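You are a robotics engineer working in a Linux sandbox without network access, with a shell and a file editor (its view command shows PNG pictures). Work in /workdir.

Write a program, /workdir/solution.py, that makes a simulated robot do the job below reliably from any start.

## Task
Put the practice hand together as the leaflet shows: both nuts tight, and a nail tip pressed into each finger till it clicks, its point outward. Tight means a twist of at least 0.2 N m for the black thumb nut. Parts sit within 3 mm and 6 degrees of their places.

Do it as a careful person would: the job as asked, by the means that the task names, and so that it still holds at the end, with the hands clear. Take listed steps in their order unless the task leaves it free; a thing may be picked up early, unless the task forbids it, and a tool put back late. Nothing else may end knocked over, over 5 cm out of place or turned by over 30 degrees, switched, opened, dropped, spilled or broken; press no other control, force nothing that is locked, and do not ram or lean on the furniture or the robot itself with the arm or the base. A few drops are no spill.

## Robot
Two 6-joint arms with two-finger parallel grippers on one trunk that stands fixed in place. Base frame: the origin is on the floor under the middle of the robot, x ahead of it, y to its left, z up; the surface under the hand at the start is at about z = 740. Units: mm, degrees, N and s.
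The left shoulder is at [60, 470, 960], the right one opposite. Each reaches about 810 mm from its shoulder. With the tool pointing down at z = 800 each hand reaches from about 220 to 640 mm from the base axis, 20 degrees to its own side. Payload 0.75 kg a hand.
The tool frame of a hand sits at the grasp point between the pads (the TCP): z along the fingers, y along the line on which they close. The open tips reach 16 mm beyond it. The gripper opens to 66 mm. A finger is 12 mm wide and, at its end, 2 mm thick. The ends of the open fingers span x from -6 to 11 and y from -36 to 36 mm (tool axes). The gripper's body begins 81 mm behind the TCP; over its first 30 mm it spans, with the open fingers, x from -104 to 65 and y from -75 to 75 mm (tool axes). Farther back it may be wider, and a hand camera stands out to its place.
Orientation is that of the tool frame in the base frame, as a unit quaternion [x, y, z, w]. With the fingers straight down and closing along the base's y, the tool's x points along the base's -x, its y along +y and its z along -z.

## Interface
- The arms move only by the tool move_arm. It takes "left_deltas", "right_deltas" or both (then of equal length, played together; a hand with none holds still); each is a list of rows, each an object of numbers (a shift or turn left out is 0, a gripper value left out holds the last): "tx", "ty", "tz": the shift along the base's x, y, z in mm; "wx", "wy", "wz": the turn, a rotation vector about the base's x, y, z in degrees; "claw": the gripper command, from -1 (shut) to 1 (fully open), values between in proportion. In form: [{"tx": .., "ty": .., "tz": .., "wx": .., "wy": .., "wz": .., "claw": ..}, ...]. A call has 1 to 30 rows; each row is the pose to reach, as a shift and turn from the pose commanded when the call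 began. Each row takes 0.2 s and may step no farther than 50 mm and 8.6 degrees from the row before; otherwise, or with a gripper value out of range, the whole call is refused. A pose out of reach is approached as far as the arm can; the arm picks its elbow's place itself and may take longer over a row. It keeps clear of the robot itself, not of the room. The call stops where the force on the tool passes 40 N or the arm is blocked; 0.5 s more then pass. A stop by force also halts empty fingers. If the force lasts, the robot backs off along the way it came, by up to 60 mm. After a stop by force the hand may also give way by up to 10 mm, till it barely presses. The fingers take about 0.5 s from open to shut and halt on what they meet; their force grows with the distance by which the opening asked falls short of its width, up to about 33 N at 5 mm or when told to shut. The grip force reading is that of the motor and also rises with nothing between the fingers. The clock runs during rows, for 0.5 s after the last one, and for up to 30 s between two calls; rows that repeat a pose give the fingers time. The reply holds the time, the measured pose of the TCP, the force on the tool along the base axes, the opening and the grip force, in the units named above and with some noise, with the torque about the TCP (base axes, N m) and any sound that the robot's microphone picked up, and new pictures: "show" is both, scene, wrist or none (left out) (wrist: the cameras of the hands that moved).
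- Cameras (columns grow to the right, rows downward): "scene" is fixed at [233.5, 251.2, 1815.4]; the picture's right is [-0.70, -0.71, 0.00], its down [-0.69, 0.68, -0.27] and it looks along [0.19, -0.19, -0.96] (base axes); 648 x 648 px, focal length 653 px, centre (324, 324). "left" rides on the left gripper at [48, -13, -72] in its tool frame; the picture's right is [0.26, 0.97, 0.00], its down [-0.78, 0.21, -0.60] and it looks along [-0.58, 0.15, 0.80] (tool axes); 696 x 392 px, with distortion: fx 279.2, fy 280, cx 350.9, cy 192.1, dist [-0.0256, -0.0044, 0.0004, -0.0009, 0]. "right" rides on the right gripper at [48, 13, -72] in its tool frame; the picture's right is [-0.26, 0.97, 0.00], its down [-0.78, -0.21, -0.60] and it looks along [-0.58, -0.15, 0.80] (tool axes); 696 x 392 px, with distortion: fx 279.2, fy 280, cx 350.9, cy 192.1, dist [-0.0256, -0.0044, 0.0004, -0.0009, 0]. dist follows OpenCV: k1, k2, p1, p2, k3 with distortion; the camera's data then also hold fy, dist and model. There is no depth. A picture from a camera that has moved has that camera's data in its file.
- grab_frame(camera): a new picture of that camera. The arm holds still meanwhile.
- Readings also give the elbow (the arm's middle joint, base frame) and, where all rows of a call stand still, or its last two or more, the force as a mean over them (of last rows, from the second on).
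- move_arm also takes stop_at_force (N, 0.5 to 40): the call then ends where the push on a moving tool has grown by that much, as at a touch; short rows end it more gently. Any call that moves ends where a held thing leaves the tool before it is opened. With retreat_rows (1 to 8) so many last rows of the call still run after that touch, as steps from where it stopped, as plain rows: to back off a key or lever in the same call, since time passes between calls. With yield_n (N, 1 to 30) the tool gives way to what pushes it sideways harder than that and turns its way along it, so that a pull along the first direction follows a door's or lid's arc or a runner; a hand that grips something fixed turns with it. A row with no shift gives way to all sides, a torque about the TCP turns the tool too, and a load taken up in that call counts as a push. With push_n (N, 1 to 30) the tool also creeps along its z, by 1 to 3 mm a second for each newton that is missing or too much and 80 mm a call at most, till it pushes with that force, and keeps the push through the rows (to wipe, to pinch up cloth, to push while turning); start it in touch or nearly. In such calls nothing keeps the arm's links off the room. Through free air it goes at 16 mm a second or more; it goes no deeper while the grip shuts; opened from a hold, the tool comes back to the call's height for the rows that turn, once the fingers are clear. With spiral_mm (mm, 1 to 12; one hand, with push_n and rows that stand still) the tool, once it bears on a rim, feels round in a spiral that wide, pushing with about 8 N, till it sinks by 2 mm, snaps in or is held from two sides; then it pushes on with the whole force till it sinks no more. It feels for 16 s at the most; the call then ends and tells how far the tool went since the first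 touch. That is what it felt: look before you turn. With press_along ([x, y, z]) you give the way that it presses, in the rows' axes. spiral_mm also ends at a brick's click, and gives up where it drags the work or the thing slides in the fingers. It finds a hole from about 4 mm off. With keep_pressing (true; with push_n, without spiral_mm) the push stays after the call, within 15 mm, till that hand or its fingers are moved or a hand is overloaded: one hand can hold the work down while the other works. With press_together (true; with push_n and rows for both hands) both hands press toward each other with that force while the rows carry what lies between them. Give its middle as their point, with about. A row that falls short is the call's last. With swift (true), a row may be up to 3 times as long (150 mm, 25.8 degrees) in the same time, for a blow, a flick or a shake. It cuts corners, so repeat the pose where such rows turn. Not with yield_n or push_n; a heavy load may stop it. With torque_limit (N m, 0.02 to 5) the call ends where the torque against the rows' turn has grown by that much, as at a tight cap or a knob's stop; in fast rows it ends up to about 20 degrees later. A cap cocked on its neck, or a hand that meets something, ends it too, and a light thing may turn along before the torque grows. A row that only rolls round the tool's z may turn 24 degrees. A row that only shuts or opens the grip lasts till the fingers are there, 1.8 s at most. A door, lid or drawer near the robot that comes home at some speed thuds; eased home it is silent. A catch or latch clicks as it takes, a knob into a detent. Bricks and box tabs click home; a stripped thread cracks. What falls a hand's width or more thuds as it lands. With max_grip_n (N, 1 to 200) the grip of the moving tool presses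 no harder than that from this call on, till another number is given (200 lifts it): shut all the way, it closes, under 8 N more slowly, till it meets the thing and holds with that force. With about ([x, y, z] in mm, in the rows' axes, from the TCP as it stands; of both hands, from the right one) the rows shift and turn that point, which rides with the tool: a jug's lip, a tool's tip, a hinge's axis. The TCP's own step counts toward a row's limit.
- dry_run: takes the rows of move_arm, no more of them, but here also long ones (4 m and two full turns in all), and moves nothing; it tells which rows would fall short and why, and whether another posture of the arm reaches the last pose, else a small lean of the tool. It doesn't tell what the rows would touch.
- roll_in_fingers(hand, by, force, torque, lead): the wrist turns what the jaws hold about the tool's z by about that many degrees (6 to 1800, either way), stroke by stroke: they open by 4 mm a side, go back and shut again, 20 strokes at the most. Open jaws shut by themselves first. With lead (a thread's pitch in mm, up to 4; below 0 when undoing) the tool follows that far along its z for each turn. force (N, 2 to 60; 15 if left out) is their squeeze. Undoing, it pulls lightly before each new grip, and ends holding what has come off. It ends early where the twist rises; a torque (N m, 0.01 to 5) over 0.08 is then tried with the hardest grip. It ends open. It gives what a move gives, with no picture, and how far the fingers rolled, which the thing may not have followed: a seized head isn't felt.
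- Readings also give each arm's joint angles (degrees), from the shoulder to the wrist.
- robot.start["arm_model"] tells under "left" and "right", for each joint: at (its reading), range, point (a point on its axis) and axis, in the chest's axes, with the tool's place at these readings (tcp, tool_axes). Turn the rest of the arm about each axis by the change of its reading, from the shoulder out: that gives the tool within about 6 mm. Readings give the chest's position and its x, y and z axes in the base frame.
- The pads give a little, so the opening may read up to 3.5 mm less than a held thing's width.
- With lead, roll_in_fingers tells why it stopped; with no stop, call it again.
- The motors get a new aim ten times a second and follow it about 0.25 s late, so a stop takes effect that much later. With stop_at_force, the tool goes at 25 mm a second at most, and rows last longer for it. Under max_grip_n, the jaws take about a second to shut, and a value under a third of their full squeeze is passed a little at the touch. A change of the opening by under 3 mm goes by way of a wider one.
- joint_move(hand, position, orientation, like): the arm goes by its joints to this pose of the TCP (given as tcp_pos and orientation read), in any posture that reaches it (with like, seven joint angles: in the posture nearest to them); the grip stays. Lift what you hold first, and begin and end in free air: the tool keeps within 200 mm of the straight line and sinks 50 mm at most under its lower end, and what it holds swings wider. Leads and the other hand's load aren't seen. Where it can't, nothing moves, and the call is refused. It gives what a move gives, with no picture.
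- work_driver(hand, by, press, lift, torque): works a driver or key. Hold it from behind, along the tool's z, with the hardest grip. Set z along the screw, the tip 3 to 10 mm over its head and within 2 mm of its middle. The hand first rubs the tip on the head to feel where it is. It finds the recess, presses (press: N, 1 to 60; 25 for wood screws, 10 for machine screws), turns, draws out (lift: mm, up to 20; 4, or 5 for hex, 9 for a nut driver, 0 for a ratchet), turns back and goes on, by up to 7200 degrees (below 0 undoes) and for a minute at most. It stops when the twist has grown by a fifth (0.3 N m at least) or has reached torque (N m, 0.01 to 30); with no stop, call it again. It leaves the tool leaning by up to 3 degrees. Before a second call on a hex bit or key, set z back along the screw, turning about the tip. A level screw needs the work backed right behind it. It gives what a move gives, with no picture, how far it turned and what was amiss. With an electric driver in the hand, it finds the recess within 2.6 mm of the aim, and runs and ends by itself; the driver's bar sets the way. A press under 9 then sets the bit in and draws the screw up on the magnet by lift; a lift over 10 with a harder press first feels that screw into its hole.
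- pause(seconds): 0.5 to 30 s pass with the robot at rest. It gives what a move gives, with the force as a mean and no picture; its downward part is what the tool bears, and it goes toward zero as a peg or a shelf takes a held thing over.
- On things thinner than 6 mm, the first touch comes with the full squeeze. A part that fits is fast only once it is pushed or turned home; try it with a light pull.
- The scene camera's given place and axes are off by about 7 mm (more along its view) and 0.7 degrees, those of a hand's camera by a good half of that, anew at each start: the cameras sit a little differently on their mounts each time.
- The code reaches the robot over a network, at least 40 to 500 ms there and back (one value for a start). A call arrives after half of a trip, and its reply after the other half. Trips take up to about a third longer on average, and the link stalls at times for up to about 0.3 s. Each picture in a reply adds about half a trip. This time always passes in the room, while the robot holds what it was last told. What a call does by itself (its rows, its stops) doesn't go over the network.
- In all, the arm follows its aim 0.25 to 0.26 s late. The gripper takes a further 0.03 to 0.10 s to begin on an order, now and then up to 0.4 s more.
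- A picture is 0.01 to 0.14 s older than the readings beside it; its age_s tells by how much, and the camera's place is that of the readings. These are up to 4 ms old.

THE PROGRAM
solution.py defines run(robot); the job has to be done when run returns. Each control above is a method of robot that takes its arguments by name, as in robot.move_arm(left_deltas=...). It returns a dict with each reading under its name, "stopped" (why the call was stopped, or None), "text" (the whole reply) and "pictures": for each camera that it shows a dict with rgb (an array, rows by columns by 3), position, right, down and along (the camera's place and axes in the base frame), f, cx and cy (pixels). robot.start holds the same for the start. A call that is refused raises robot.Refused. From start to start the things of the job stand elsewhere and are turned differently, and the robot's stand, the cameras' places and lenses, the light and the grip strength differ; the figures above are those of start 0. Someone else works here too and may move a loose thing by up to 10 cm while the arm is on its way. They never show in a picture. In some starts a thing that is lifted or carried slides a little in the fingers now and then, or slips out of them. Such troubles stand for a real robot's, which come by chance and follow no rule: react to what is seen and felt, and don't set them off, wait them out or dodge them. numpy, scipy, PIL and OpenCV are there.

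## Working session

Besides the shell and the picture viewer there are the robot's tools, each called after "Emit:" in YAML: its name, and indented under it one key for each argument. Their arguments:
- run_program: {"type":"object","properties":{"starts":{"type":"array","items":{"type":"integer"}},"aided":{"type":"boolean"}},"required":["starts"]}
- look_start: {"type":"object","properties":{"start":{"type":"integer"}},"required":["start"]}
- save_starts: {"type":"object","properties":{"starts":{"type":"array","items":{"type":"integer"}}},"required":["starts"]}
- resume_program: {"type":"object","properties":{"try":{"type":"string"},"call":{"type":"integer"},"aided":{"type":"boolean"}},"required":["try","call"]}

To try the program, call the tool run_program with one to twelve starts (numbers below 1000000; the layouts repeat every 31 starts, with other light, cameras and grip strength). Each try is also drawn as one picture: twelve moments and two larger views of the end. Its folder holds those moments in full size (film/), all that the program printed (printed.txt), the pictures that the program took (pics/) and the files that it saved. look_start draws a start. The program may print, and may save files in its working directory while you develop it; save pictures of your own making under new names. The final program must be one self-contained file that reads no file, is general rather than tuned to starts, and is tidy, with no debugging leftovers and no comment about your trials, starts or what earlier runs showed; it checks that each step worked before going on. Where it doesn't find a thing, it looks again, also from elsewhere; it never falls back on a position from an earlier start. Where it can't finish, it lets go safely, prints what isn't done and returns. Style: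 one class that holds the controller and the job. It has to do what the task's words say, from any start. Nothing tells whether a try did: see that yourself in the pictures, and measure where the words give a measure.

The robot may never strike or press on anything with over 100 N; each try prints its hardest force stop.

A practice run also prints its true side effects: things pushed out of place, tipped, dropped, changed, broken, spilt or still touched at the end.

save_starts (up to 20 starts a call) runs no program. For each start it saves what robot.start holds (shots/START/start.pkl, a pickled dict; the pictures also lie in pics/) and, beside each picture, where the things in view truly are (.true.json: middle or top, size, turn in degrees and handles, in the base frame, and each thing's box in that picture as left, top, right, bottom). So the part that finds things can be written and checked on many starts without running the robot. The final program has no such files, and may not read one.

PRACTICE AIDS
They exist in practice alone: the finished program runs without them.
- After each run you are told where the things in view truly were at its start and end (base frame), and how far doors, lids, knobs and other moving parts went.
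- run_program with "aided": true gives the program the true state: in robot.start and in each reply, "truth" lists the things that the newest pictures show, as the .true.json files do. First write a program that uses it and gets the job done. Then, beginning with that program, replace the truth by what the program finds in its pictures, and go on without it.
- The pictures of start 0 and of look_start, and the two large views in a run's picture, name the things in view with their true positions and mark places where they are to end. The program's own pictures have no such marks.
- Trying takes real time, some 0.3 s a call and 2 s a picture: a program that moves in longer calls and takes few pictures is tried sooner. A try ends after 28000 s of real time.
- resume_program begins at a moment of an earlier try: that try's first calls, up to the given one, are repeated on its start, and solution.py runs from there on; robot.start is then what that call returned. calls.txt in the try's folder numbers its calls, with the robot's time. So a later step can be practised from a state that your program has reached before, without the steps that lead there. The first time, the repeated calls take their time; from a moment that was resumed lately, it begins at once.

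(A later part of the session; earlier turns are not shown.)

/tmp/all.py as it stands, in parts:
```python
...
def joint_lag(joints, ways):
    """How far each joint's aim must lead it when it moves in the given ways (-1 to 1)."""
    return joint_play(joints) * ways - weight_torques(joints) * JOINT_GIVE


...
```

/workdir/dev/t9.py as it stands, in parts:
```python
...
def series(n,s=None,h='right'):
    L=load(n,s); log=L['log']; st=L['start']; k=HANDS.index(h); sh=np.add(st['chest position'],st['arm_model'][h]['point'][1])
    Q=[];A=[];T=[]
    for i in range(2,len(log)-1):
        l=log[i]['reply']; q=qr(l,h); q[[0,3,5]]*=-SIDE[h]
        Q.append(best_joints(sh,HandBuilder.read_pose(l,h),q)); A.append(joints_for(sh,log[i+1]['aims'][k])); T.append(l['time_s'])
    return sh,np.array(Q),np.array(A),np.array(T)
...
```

View /workdir/v/a.png

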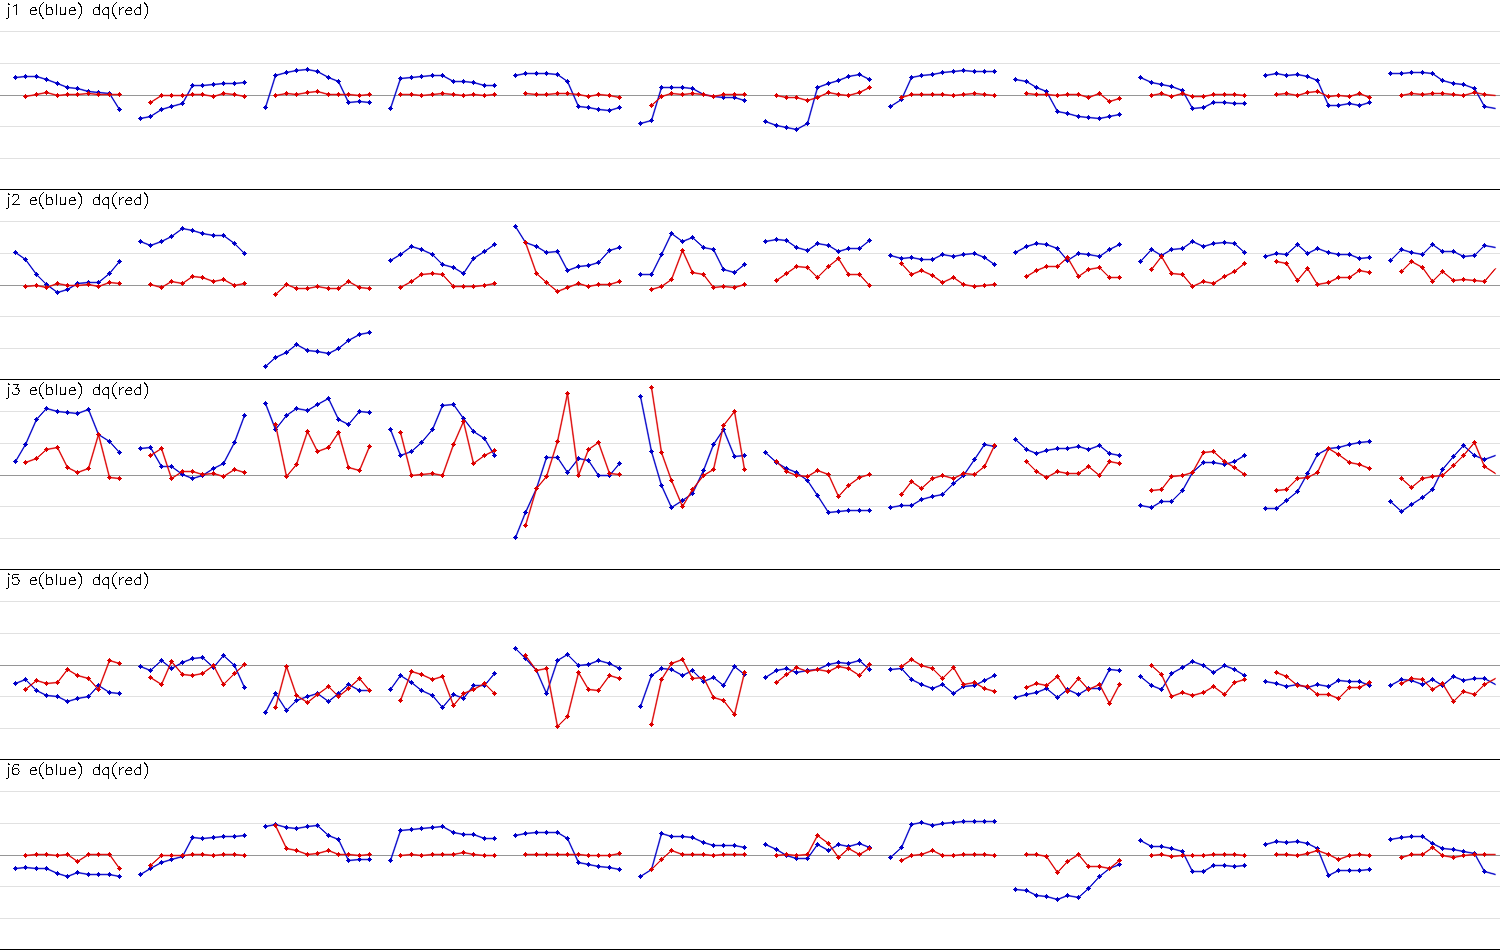

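```bash
cd /workdir/dev && python3 - <<'E'
from t9 import *
sh,Q,A,T=series(13); E=A-Q-np.array([joint_lag(q,0) for q in Q]); dq=np.r_[np.zeros((1,6)),np.diff(Q,axis=0)]; da=np.r_[np.zeros((1,6)),np.diff(A,axis=0)]
f=lambda v:' '.join(f'{x:5.2f}' for x in v)
for blk in (3,4,12,13):
    for i in range(1+9*blk+2,1+9*blk+9): print(i,'da',f(da[i]),'| dq',f(dq[i]),'| e',f(E[i]))
    print()
E
```

```text
30 da  0.00  0.18  1.55  0.00 -1.73 -0.00 | dq  0.04 -0.09  2.10 -0.04 -1.81  0.01 | e  0.32  0.21  0.39 -0.05 -0.55  0.32
31 da  0.00 -1.63  0.74  0.20 -0.37 -0.00 | dq -0.03 -0.24  0.49  0.15 -0.79 -0.08 | e  0.35 -1.19  0.64  0.00 -0.12  0.40
32 da  0.05 -0.19  0.34 -0.20 -0.18  0.09 | dq  0.02 -0.07  0.20 -0.08  0.18 -0.16 | e  0.37 -1.31  0.79 -0.11 -0.48  0.64
33 da  0.03 -0.13  0.30 -0.01 -0.38  0.18 | dq  0.07 -0.52  0.81 -0.13 -0.63  0.58 | e  0.34 -0.91  0.27  0.01 -0.23  0.24
34 da -0.01  2.06 -0.84  0.15 -0.10 -0.17 | dq  0.02  0.44 -0.38  0.01 -0.36 -0.53 | e  0.31  0.71 -0.18  0.15  0.03  0.61
35 da -0.61 -1.83  0.86  0.06  0.21  0.15 | dq -0.01 -0.10  0.52  0.11  0.74  0.21 | e -0.29 -1.01  0.16  0.11 -0.51  0.55
36 da -0.01  1.89  0.20  0.00 -0.66  0.03 | dq -0.06  0.35  0.36  0.09 -0.97 -0.02 | e -0.24  0.53  0.00  0.02 -0.21  0.60

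39 da -0.62  0.18  1.55  0.00 -1.73 -0.82 | dq -0.14  0.66  0.85  0.11 -1.23  0.10 | e -0.38  0.83 -0.82  0.10 -0.01 -0.42
40 da  0.00  0.03  0.14  0.00 -0.17  0.82 | dq -0.05  0.18 -0.10  0.09 -0.25 -0.13 | e -0.33  0.68 -0.58  0.01  0.07  0.54
41 da -0.03  0.06 -0.07 -0.22  0.04 -0.02 | dq -0.04  0.04 -0.04 -0.12 -0.04 -0.08 | e -0.32  0.71 -0.61 -0.08  0.15  0.60
42 da -0.00  0.06  0.03  0.02 -0.04  0.03 | dq -0.02 -0.06  0.14  0.01 -0.63 -0.01 | e -0.31  0.83 -0.72 -0.08  0.75  0.64
43 da  0.00  0.11  0.02  0.00  0.25  0.03 | dq -0.03  0.48 -0.56  0.03  1.15 -0.01 | e -0.28  0.46 -0.14 -0.11 -0.16  0.68
44 da  0.66 -1.76  0.89  0.00 -0.79  0.04 | dq -0.00 -0.20  0.96  0.00 -1.05  0.32 | e  0.38 -1.10 -0.21 -0.11  0.10  0.40
45 da  0.02  0.06  0.18  0.00 -0.32 -0.15 | dq  0.02 -0.31  0.36  0.09 -0.42 -0.20 | e  0.38 -0.74 -0.40 -0.20  0.21  0.44

111 da  0.00  2.51  0.26  0.08 -1.14 -0.90 | dq  0.15  0.74  0.32 -0.17 -1.02 -0.31 | e  0.44  0.43  0.85 -0.05 -0.33 -0.32
112 da  0.00 -1.50  0.02  0.23 -0.11  0.46 | dq  0.00 -0.08  0.61  0.27 -0.64 -0.38 | e  0.43 -1.00  0.26 -0.09  0.21  0.53
113 da  0.10 -0.03 -0.00 -0.17  0.09  0.12 | dq  0.10 -0.04  0.01 -0.16  0.08  0.08 | e  0.43 -0.98  0.25 -0.10  0.21  0.57
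114 da  0.04  1.81  0.02  0.03 -0.04  0.05 | dq  0.10  0.44  0.11 -0.00  0.01  0.08 | e  0.37  0.39  0.16 -0.07  0.16  0.54
115 da -0.68 -1.66 -0.56  0.11 -0.20 -0.02 | dq  0.03 -0.19 -0.21 -0.02 -0.20 -0.19 | e -0.33 -1.07 -0.19  0.07  0.17  0.71
116 da -0.04  0.03  0.60  0.08 -0.06 -0.04 | dq -0.09 -0.23  0.07  0.13  0.00  0.52 | e -0.28 -0.82  0.34  0.01  0.11  0.16
117 da  0.02  1.87  0.09  0.08 -0.33 -0.34 | dq -0.00  0.48  0.22  0.10 -0.61 -0.87 | e -0.27  0.56  0.20 -0.01  0.39  0.68

120 da -0.68  0.92  0.26  0.38 -1.02 -1.19 | dq -0.24  0.97 -0.09  0.40 -0.51 -0.67 | e -0.17  0.52 -0.40 -0.27  0.00 -0.06
121 da  0.68  0.09  0.02 -0.07 -0.11  0.74 | dq  0.09  0.27 -0.42 -0.33 -0.12  0.24 | e  0.41  0.35  0.04 -0.01  0.02  0.44
122 da  0.02 -1.49  0.50  0.13 -0.27 -0.10 | dq  0.02 -0.08  0.31  0.11 -0.51 -0.18 | e  0.40 -1.06  0.22  0.02  0.26  0.52
123 da  0.00  1.55  0.01  0.04 -0.03 -0.01 | dq  0.03 -0.08  0.20  0.33 -0.24 -0.40 | e  0.37  0.57  0.03 -0.28  0.47  0.90
124 da -0.69  0.18 -0.28 -0.03 -0.15 -0.04 | dq -0.00  0.24 -0.12 -0.22  0.36  0.58 | e -0.32  0.52 -0.13 -0.08 -0.05  0.28
125 da -0.02  0.10 -0.02  0.01 -0.07 -0.17 | dq -0.04  0.03  0.02 -0.34 -0.52 -0.00 | e -0.29  0.58 -0.17  0.27  0.40  0.11
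126 da  0.00  0.33  0.01 -0.01 -0.21 -0.28 | dq -0.00  0.39 -0.02  0.41 -0.21 -0.89 | e -0.29  0.53 -0.14 -0.15  0.39  0.73
```

```bash
cd /workdir && ls -la . dev && wc -l dev/*.py
```

```text
.:
total 112
drwxr-xr-x  9 agent agent  4096 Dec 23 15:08 .
drwxr-xr-x 22 root  root   4096 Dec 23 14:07 ..
drwxr-xr-x  2 agent agent  4096 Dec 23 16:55 __pycache__
drwxr-xr-x  2 agent agent  4096 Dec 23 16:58 dev
drwxr-xr-x  2 agent agent  4096 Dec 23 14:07 pics
drwxr-xr-x 25 agent agent  4096 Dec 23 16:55 runs
drwxr-xr-x 33 agent agent  4096 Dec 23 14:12 shots
-rw-r--r--  1 agent agent 70357 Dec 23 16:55 solution.py
drwxr-xr-x  3 agent agent  4096 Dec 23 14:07 start0
drwxr-xr-x  2 agent agent  4096 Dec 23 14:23 v

dev:
total 409628
drwxr-xr-x 2 agent agent      4096 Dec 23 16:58 .
drwxr-xr-x 9 agent agent      4096 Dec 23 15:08 ..
-rw-r--r-- 1 agent agent      1441 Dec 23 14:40 L.py
-rw-r--r-- 1 agent agent      2863 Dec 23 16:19 R.py
-rw-r--r-- 1 agent agent      1556 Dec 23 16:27 V.py
-rw-r--r-- 1 agent agent      4391 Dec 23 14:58 ba.py
-rw-r--r-- 1 agent agent  82427049 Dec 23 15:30 ba8.pkl
-rw-r--r-- 1 agent agent      3270 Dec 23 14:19 base0.py
-rw-r--r-- 1 agent agent      1396 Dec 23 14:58 c1.py
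-rw-r--r-- 1 agent agent      1108 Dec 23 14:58 c2.py
-rw-r--r-- 1 agent agent      1459 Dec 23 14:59 c3.py
-rw-r--r-- 1 agent agent      2028 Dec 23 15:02 c4.py
-rw-r--r-- 1 agent agent      1238 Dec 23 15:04 c5.py
-rw-r--r-- 1 agent agent      1465 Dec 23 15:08 c6.py
-rw-r--r-- 1 agent agent       276 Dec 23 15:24 d1.py
-rw-r--r-- 1 agent agent       484 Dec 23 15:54 d10.py
-rw-r--r-- 1 agent agent      1222 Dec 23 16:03 d11.py
-rw-r--r-- 1 agent agent      2708 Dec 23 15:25 d2.py
-rw-r--r-- 1 agent agent      1623 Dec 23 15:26 d3.py
-rw-r--r-- 1 agent agent       428 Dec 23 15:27 d4.py
-rw-r--r-- 1 agent agent       238 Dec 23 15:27 d5.py
-rw-r--r-- 1 agent agent      5527 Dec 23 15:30 d6.py
-rw-r--r-- 1 agent agent       684 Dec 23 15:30 d7.py
-rw-r--r-- 1 agent agent       289 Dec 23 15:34 d8.py
-rw-r--r-- 1 agent agent      2080 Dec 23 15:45 d9.py
-rw-r--r-- 1 agent agent      2049 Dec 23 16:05 dbg.py
-rw-r--r-- 1 agent agent      1743 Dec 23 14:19 e1.py
-rw-r--r-- 1 agent agent      1235 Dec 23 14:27 e2.py
-rw-r--r-- 1 agent agent      2483 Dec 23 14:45 e3.py
-rw-r--r-- 1 agent agent      3178 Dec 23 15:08 e4.py
-rw-r--r-- 1 agent agent      1538 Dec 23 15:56 e5.py
-rw-r--r-- 1 agent agent        57 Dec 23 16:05 e6.py
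-rw-r--r-- 1 agent agent      2012 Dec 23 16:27 e7.py
-rw-r--r-- 1 agent agent      1087 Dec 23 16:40 e8.py
-rw-r--r-- 1 agent agent      1640 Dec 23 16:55 e9.py
-rwxr-xr-x 1 agent agent       115 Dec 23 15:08 mk.sh
-rw-r--r-- 1 agent agent       778 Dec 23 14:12 mont.py
-rw-r--r-- 1 agent agent      2313 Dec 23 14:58 p0_geom.py
-rw-r--r-- 1 agent agent      7717 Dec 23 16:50 p1_arm.py
-rw-r--r-- 1 agent agent     12887 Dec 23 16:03 p2_vision.py
-rw-r--r-- 1 agent agent      5708 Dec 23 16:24 p3_models.py
-rw-r--r-- 1 agent agent     12198 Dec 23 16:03 p4_find.py
-rw-r--r-- 1 agent agent      3698 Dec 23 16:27 p5_plan.py
-rw-r--r-- 1 agent agent     15847 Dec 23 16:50 p6_control.py
-rw-r--r-- 1 agent agent      6300 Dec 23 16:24 p7_skills.py
-rw-r--r-- 1 agent agent       802 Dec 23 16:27 t1.py
-rw-r--r-- 1 agent agent       643 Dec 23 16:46 t2.py
-rw-r--r-- 1 agent agent       896 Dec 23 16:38 t3.py
-rw-r--r-- 1 agent agent       767 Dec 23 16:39 t4.py
-rw-r--r-- 1 agent agent       731 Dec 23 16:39 t5.py
-rw-r--r-- 1 agent agent       567 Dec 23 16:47 t6.py
-rw-r--r-- 1 agent agent      1515 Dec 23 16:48 t7.py
-rw-r--r-- 1 agent agent       276 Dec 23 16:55 t8.py
-rw-r--r-- 1 agent agent      1563 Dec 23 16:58 t9.py
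-rw-r--r-- 1 agent agent 243122124 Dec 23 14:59 vs.pkl
-rw-r--r-- 1 agent agent  92809053 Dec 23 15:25 vs8.pkl
-rw-r--r-- 1 agent agent    826324 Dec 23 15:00 vs_pose.pkl
    24 dev/L.py
    49 dev/R.py
    28 dev/V.py
    65 dev/ba.py
    62 dev/base0.py
    25 dev/c1.py
    14 dev/c2.py
    23 dev/c3.py
    33 dev/c4.py
    24 dev/c5.py
    22 dev/c6.py
     8 dev/d1.py
    10 dev/d10.py
    22 dev/d11.py
    40 dev/d2.py
    28 dev/d3.py
     8 dev/d4.py
     4 dev/d5.py
    61 dev/d6.py
     8 dev/d7.py
     4 dev/d8.py
    33 dev/d9.py
    32 dev/dbg.py
    41 dev/e1.py
    19 dev/e2.py
    52 dev/e3.py
    51 dev/e4.py
    27 dev/e5.py
     1 dev/e6.py
    34 dev/e7.py
    21 dev/e8.py
    25 dev/e9.py
    13 dev/mont.py
   106 dev/p0_geom.py
   164 dev/p1_arm.py
   248 dev/p2_vision.py
   114 dev/p3_models.py
   227 dev/p4_find.py
    61 dev/p5_plan.py
   303 dev/p6_control.py
   119 dev/p7_skills.py
    13 dev/t1.py
    11 dev/t2.py
    16 dev/t3.py
    14 dev/t4.py
    14 dev/t5.py
    10 dev/t6.py
    28 dev/t7.py
     5 dev/t8.py
    25 dev/t9.py
  2389 total
```

```bash
cd /workdir && cat dev/p0_geom.py dev/p1_arm.py
```

```text
"""Assembles the practice hand with two arms, guided by the hand cameras.

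Units are mm, degrees, N and s. A pose is a 4 x 4 matrix. A twist is a shift
followed by a rotation vector, both in base axes and about the pose's origin.
"""
from types import SimpleNamespace as Record

import cv2
import numpy as np
from scipy.spatial import ConvexHull
from scipy.spatial.transform import Rotation

cv2.setNumThreads(1)

# ---------------------------------------------------------------- poses

RAD = np.pi / 180
UP = np.array([0.0, 0.0, 1.0])
DOWN = np.diag([-1.0, 1.0, -1.0])
norm = np.linalg.norm


def turn(vector):
    return cv2.Rodrigues(np.asarray(vector, float) * RAD)[0]


def turn_vector(matrix):
    return Rotation.from_matrix(matrix).as_rotvec() / RAD


def rx(angle):
    return turn([angle, 0, 0])


def ry(angle):
    return turn([0, angle, 0])


def rz(angle):
    return turn([0, 0, angle])


def wrap(angle):
    return (angle + 180) % 360 - 180


def unit(vector):
    return vector / np.maximum(norm(vector, axis=-1, keepdims=True), 1e-9)


def pose(place=(0, 0, 0), axes=None):
    result = np.eye(4)
    result[:3, 3] = place
    if axes is not None:
        result[:3, :3] = axes
    return result


def flat(x, y, z, yaw=0.0):
    return pose((x, y, z), rz(yaw))


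def inverse(frame):
    return pose(-frame[:3, 3] @ frame[:3, :3], frame[:3, :3].T)


def carry(frame, points):
    return np.asarray(points, float) @ frame[:3, :3].T + frame[:3, 3]


def shifted(frame, shift):
    return pose(frame[:3, 3] + shift, frame[:3, :3])


def twisted(frame, twist):
    return pose(frame[:3, 3] + twist[:3], turn(twist[3:]) @ frame[:3, :3])


def twist_between(start, end):
    return np.r_[end[:3, 3] - start[:3, 3], turn_vector(end[:3, :3] @ start[:3, :3].T)]


def bearing(vector):
    return np.arctan2(vector[1], vector[0]) / RAD


def yaw_of(frame):
    return bearing(frame[:, 0])


def tilt_of(frame):
    return np.arccos(np.clip(frame[2, 2], -1, 1)) / RAD


def lever(offset):
    """Matrix that restates a twist about a point `offset` away from its origin."""
    result = np.eye(6)
    result[:3, 3:] = np.cross(np.eye(3), offset).T * RAD
    return result


def both(axes):
    """Matrix that restates a twist given in `axes` in base axes."""
    return np.kron(np.eye(2), axes[:3, :3])


# ---------------------------------------------------------------- the arms

HANDS = ('left', 'right')
SIDE = {'left': 1, 'right': -1}
UPPER_ARM, FOREARM, HAND_LENGTH, ELBOW_CRANK = 305.9, 300.0, 199.7, 11.3
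WRIST_REACH = 596
JOINT_RANGE = np.array([[-174, 174], [-100, 69.5], [26, 175], [-174, 174], [-100, 125], [-174, 174]])
EASY_RANGE = np.array([[-120, 120], [-60, 68], [30, 150], [-90, 90], [20, 118], [-168, 168]])
OUT_OF_REACH = 50
# Degrees that each joint gives under one N m.
JOINT_GIVE = np.array([0.2, 0.14, 0.12, 0.6, 0.9, 1.0])


def chain(shoulder, joints):
    """Tool pose, joint axes and joint places. Joints 1, 4 and 6 count anticlockwise on both arms."""
    waist = rz(joints[0])
    forearm = waist @ ry(joints[1] + joints[2])
    wrist = forearm @ rz(joints[3])
    tool = wrist @ ry(joints[4]) @ rz(joints[5])
    elbow = shoulder + (waist @ ry(joints[1] + ELBOW_CRANK))[:, 2] * UPPER_ARM
    centre = elbow + forearm[:, 2] * FOREARM
    axes = np.array([UP, waist[:, 1], waist[:, 1], forearm[:, 2], wrist[:, 1], tool[:, 2]])
    places = np.array([shoulder, shoulder, elbow, centre, centre, centre])
    return pose(centre + tool[:, 2] * HAND_LENGTH, tool), axes, places


def jacobian(shoulder, joints):
    tool, axes, places = chain(shoulder, joints)
    return np.c_[np.cross(axes, tool[:3, 3] - places) * RAD, axes].T


def wrist_centre(shoulder, tool):
    return tool[..., :3, 3] - tool[..., :3, 2] * HAND_LENGTH - shoulder


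def joints_for(shoulder, tool):
    """Elbow-up joint angles for tool poses; the arm comes out straight where they are out of reach."""
    x, y, z = np.moveaxis(wrist_centre(shoulder, tool), -1, 0)
    cosine = (x * x + y * y + z * z - UPPER_ARM ** 2 - FOREARM ** 2) / (2 * UPPER_ARM * FOREARM)
    bend = np.arccos(np.clip(cosine, -1, 1))
    lift = np.arctan2(np.hypot(x, y), z) - np.arctan2(FOREARM * np.sin(bend), UPPER_ARM + FOREARM * np.cos(bend))
    waist = np.arctan2(y, x)
    pitch, swing = (lift + bend)[..., None], waist[..., None]
    outward = tool[..., 0, :3] * np.cos(swing) + tool[..., 1, :3] * np.sin(swing)
    sideways = tool[..., 1, :3] * np.cos(swing) - tool[..., 0, :3] * np.sin(swing)
    across = outward * np.cos(pitch) - tool[..., 2, :3] * np.sin(pitch)
    along = outward * np.sin(pitch) + tool[..., 2, :3] * np.cos(pitch)
    return np.stack([waist, lift - ELBOW_CRANK * RAD, bend + ELBOW_CRANK * RAD,
                     np.arctan2(sideways[..., 2], across[..., 2]), np.arccos(np.clip(along[..., 2], -1, 1)),
                     np.arctan2(along[..., 1], -along[..., 0])], axis=-1) / RAD


def best_joints(shoulder, tool, joints):
    """Joint angles that agree best with the readings of both the tool's pose and the joints."""
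    slopes = jacobian(shoulder, joints)
    miss = twist_between(chain(shoulder, joints)[0], tool)
    return joints + np.linalg.solve(slopes.T @ slopes + 2 * np.eye(6), miss @ slopes)


def weight_torques(joints):
    """Rough torques (N m) that the arm's own weight puts on its joints."""
    tool, axes, places = chain(np.zeros(3), joints)
    masses = np.array([places[1:3].mean(axis=0), places[2:4].mean(axis=0), carry(tool, [-10, 0, -115])])
    borne = np.array([[1], [2], [5]]) >= np.arange(6)
    arms = masses[:, None] - places
    return np.array([7.8, 7.4, 8.8]) @ (borne * (arms[..., 0] * axes[:, 1] - arms[..., 1] * axes[:, 0])) / 1000


def joint_play(joints):
    """How far friction lets each joint's aim stray either way before the joint follows."""
    return np.array([0.27, 0.15 + 0.07 * abs(weight_torques(joints)[1]), 0.3, 0.1, 0.1, 0.25])


def joint_lag(joints, ways):
    """How far each joint's aim must lead it when it moves in the given ways (-1 to 1)."""
    return joint_play(joints) * ways - weight_torques(joints) * JOINT_GIVE


# An arm's errors: joint zeros, sag of the bending joints, twist of its base, twist of its camera.
ZEROS, SAG, BASE, MOUNT = slice(0, 6), slice(6, 10), slice(10, 16), slice(16, 22)
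ERROR_SIGMAS = np.array([1, 1, 1, 3, 3, 3, 0.04, 0.1, 0.4, 0.4, 15, 15, 6, 0.4, 0.4, 1.5, 5, 5, 6, 0.5, 0.5, 0.5])


def joint_errors(errors, joints):
    return errors[ZEROS] + weight_torques(joints) * np.r_[0, errors[SAG], 0]


def base_error(shoulder, errors):
    return twisted(pose(shoulder), errors[BASE]) @ pose(-shoulder)


def true_tool(shoulder, errors, joints):
    return base_error(shoulder, errors) @ chain(shoulder, joints + joint_errors(errors, joints))[0]


def read_joints(shoulder, errors, tool):
    """The joint readings at which the tool truly has this pose."""
    joints = joints_for(shoulder, inverse(base_error(shoulder, errors)) @ tool)
    return joints - joint_errors(errors, joints)


def strain(arm, tools):
    """What it costs an arm to take true tool poses: 0 with ease, about 1 stretched, OUT_OF_REACH or more."""
    tools = inverse(base_error(arm.shoulder, arm.errors)) @ tools
    joints = joints_for(arm.shoulder, tools) - arm.errors[ZEROS]
    reach = norm(wrist_centre(arm.shoulder, tools), axis=-1)
    barred = (reach > WRIST_REACH - 2) | ((joints < EASY_RANGE[:, 0]) | (joints > EASY_RANGE[:, 1])).any(axis=-1)
    near_stop = np.maximum(abs(joints[..., 5]) - 155, 0) / 15 + np.maximum(joints[..., 1] - 64, 0) / 5
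    return (np.maximum(reach - 555, 0) / 30) ** 2 + near_stop + OUT_OF_REACH * barred


def sweep(shoulder, start, end):
    """A way between two tool poses that swings round the shoulder and never overturns the wrist."""
    def describe(tool):
        centre = wrist_centre(shoulder, tool)
        local = rz(-bearing(centre)) @ tool[:3, :3] @ DOWN
        lean = unit(np.cross(UP, local[:, 2])) * tilt_of(local)
        roll = -joints_for(shoulder, tool)[5]
        spin = roll + wrap(yaw_of(turn(-lean) @ local) - roll)
        return np.r_[bearing(centre), norm(centre[:2]), tool[2, 3], spin, lean @ rz(spin)]

    first, last = describe(start), describe(end)

    def at(share):
        waist, radius, height, spin, *lean = first + (last - first) * share
        axes = rz(waist + spin) @ turn(lean) @ DOWN
        rise = height - axes[2, 2] * HAND_LENGTH - shoulder[2]
        radius = min(radius, np.sqrt(WRIST_REACH ** 2 - rise ** 2))
        return pose(shoulder + rz(waist) @ [radius, 0, rise] + axes[:, 2] * HAND_LENGTH, axes)

    return at


def straight(start, end):
    twist = twist_between(start, end)
    return lambda share: twisted(start, twist * share)


def steps_along(way, stride, swing=7.0):
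    """Poses along a way, at most `stride` mm and `swing` degrees apart."""
    rough = [way(share) for share in np.linspace(0, 1, 7)]
    twists = np.array([twist_between(a, b) for a, b in zip(rough, rough[1:])])
    count = int(6 * max(norm(twists[:, :3], axis=1).max() / stride, norm(twists[:, 3:], axis=1).max() / swing)) + 1
    return [way(share) for share in np.linspace(0, 1, count + 1)[1:]]


def tool_axes(heading, lean=0.0, cant=0.0):
    """Tool pointing down with its camera facing `heading`, leant forward and canted sideways."""
    return rz(heading) @ rx(cant) @ ry(-lean) @ DOWN


def camera_mount(arm, errors):
    return twisted(arm.mount, errors[MOUNT])


def camera_slopes(arm, errors, joints):
    """The hand camera's true pose, and its twist for a unit change of each of the arm's errors."""
    base = base_error(arm.shoulder, errors)
    tool, axes, places = chain(arm.shoulder, joints + joint_errors(errors, joints))
    camera = base @ tool @ camera_mount(arm, errors)
    axes = axes @ base[:3, :3].T
    by_joint = np.c_[np.cross(axes, camera[:3, 3] - carry(base, places)) * RAD, axes].T
    by_sag = (by_joint * weight_torques(joints))[:, 1:5]
    return camera, np.c_[by_joint, by_sag, lever(camera[:3, 3] - arm.shoulder), both(base @ tool)]
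```

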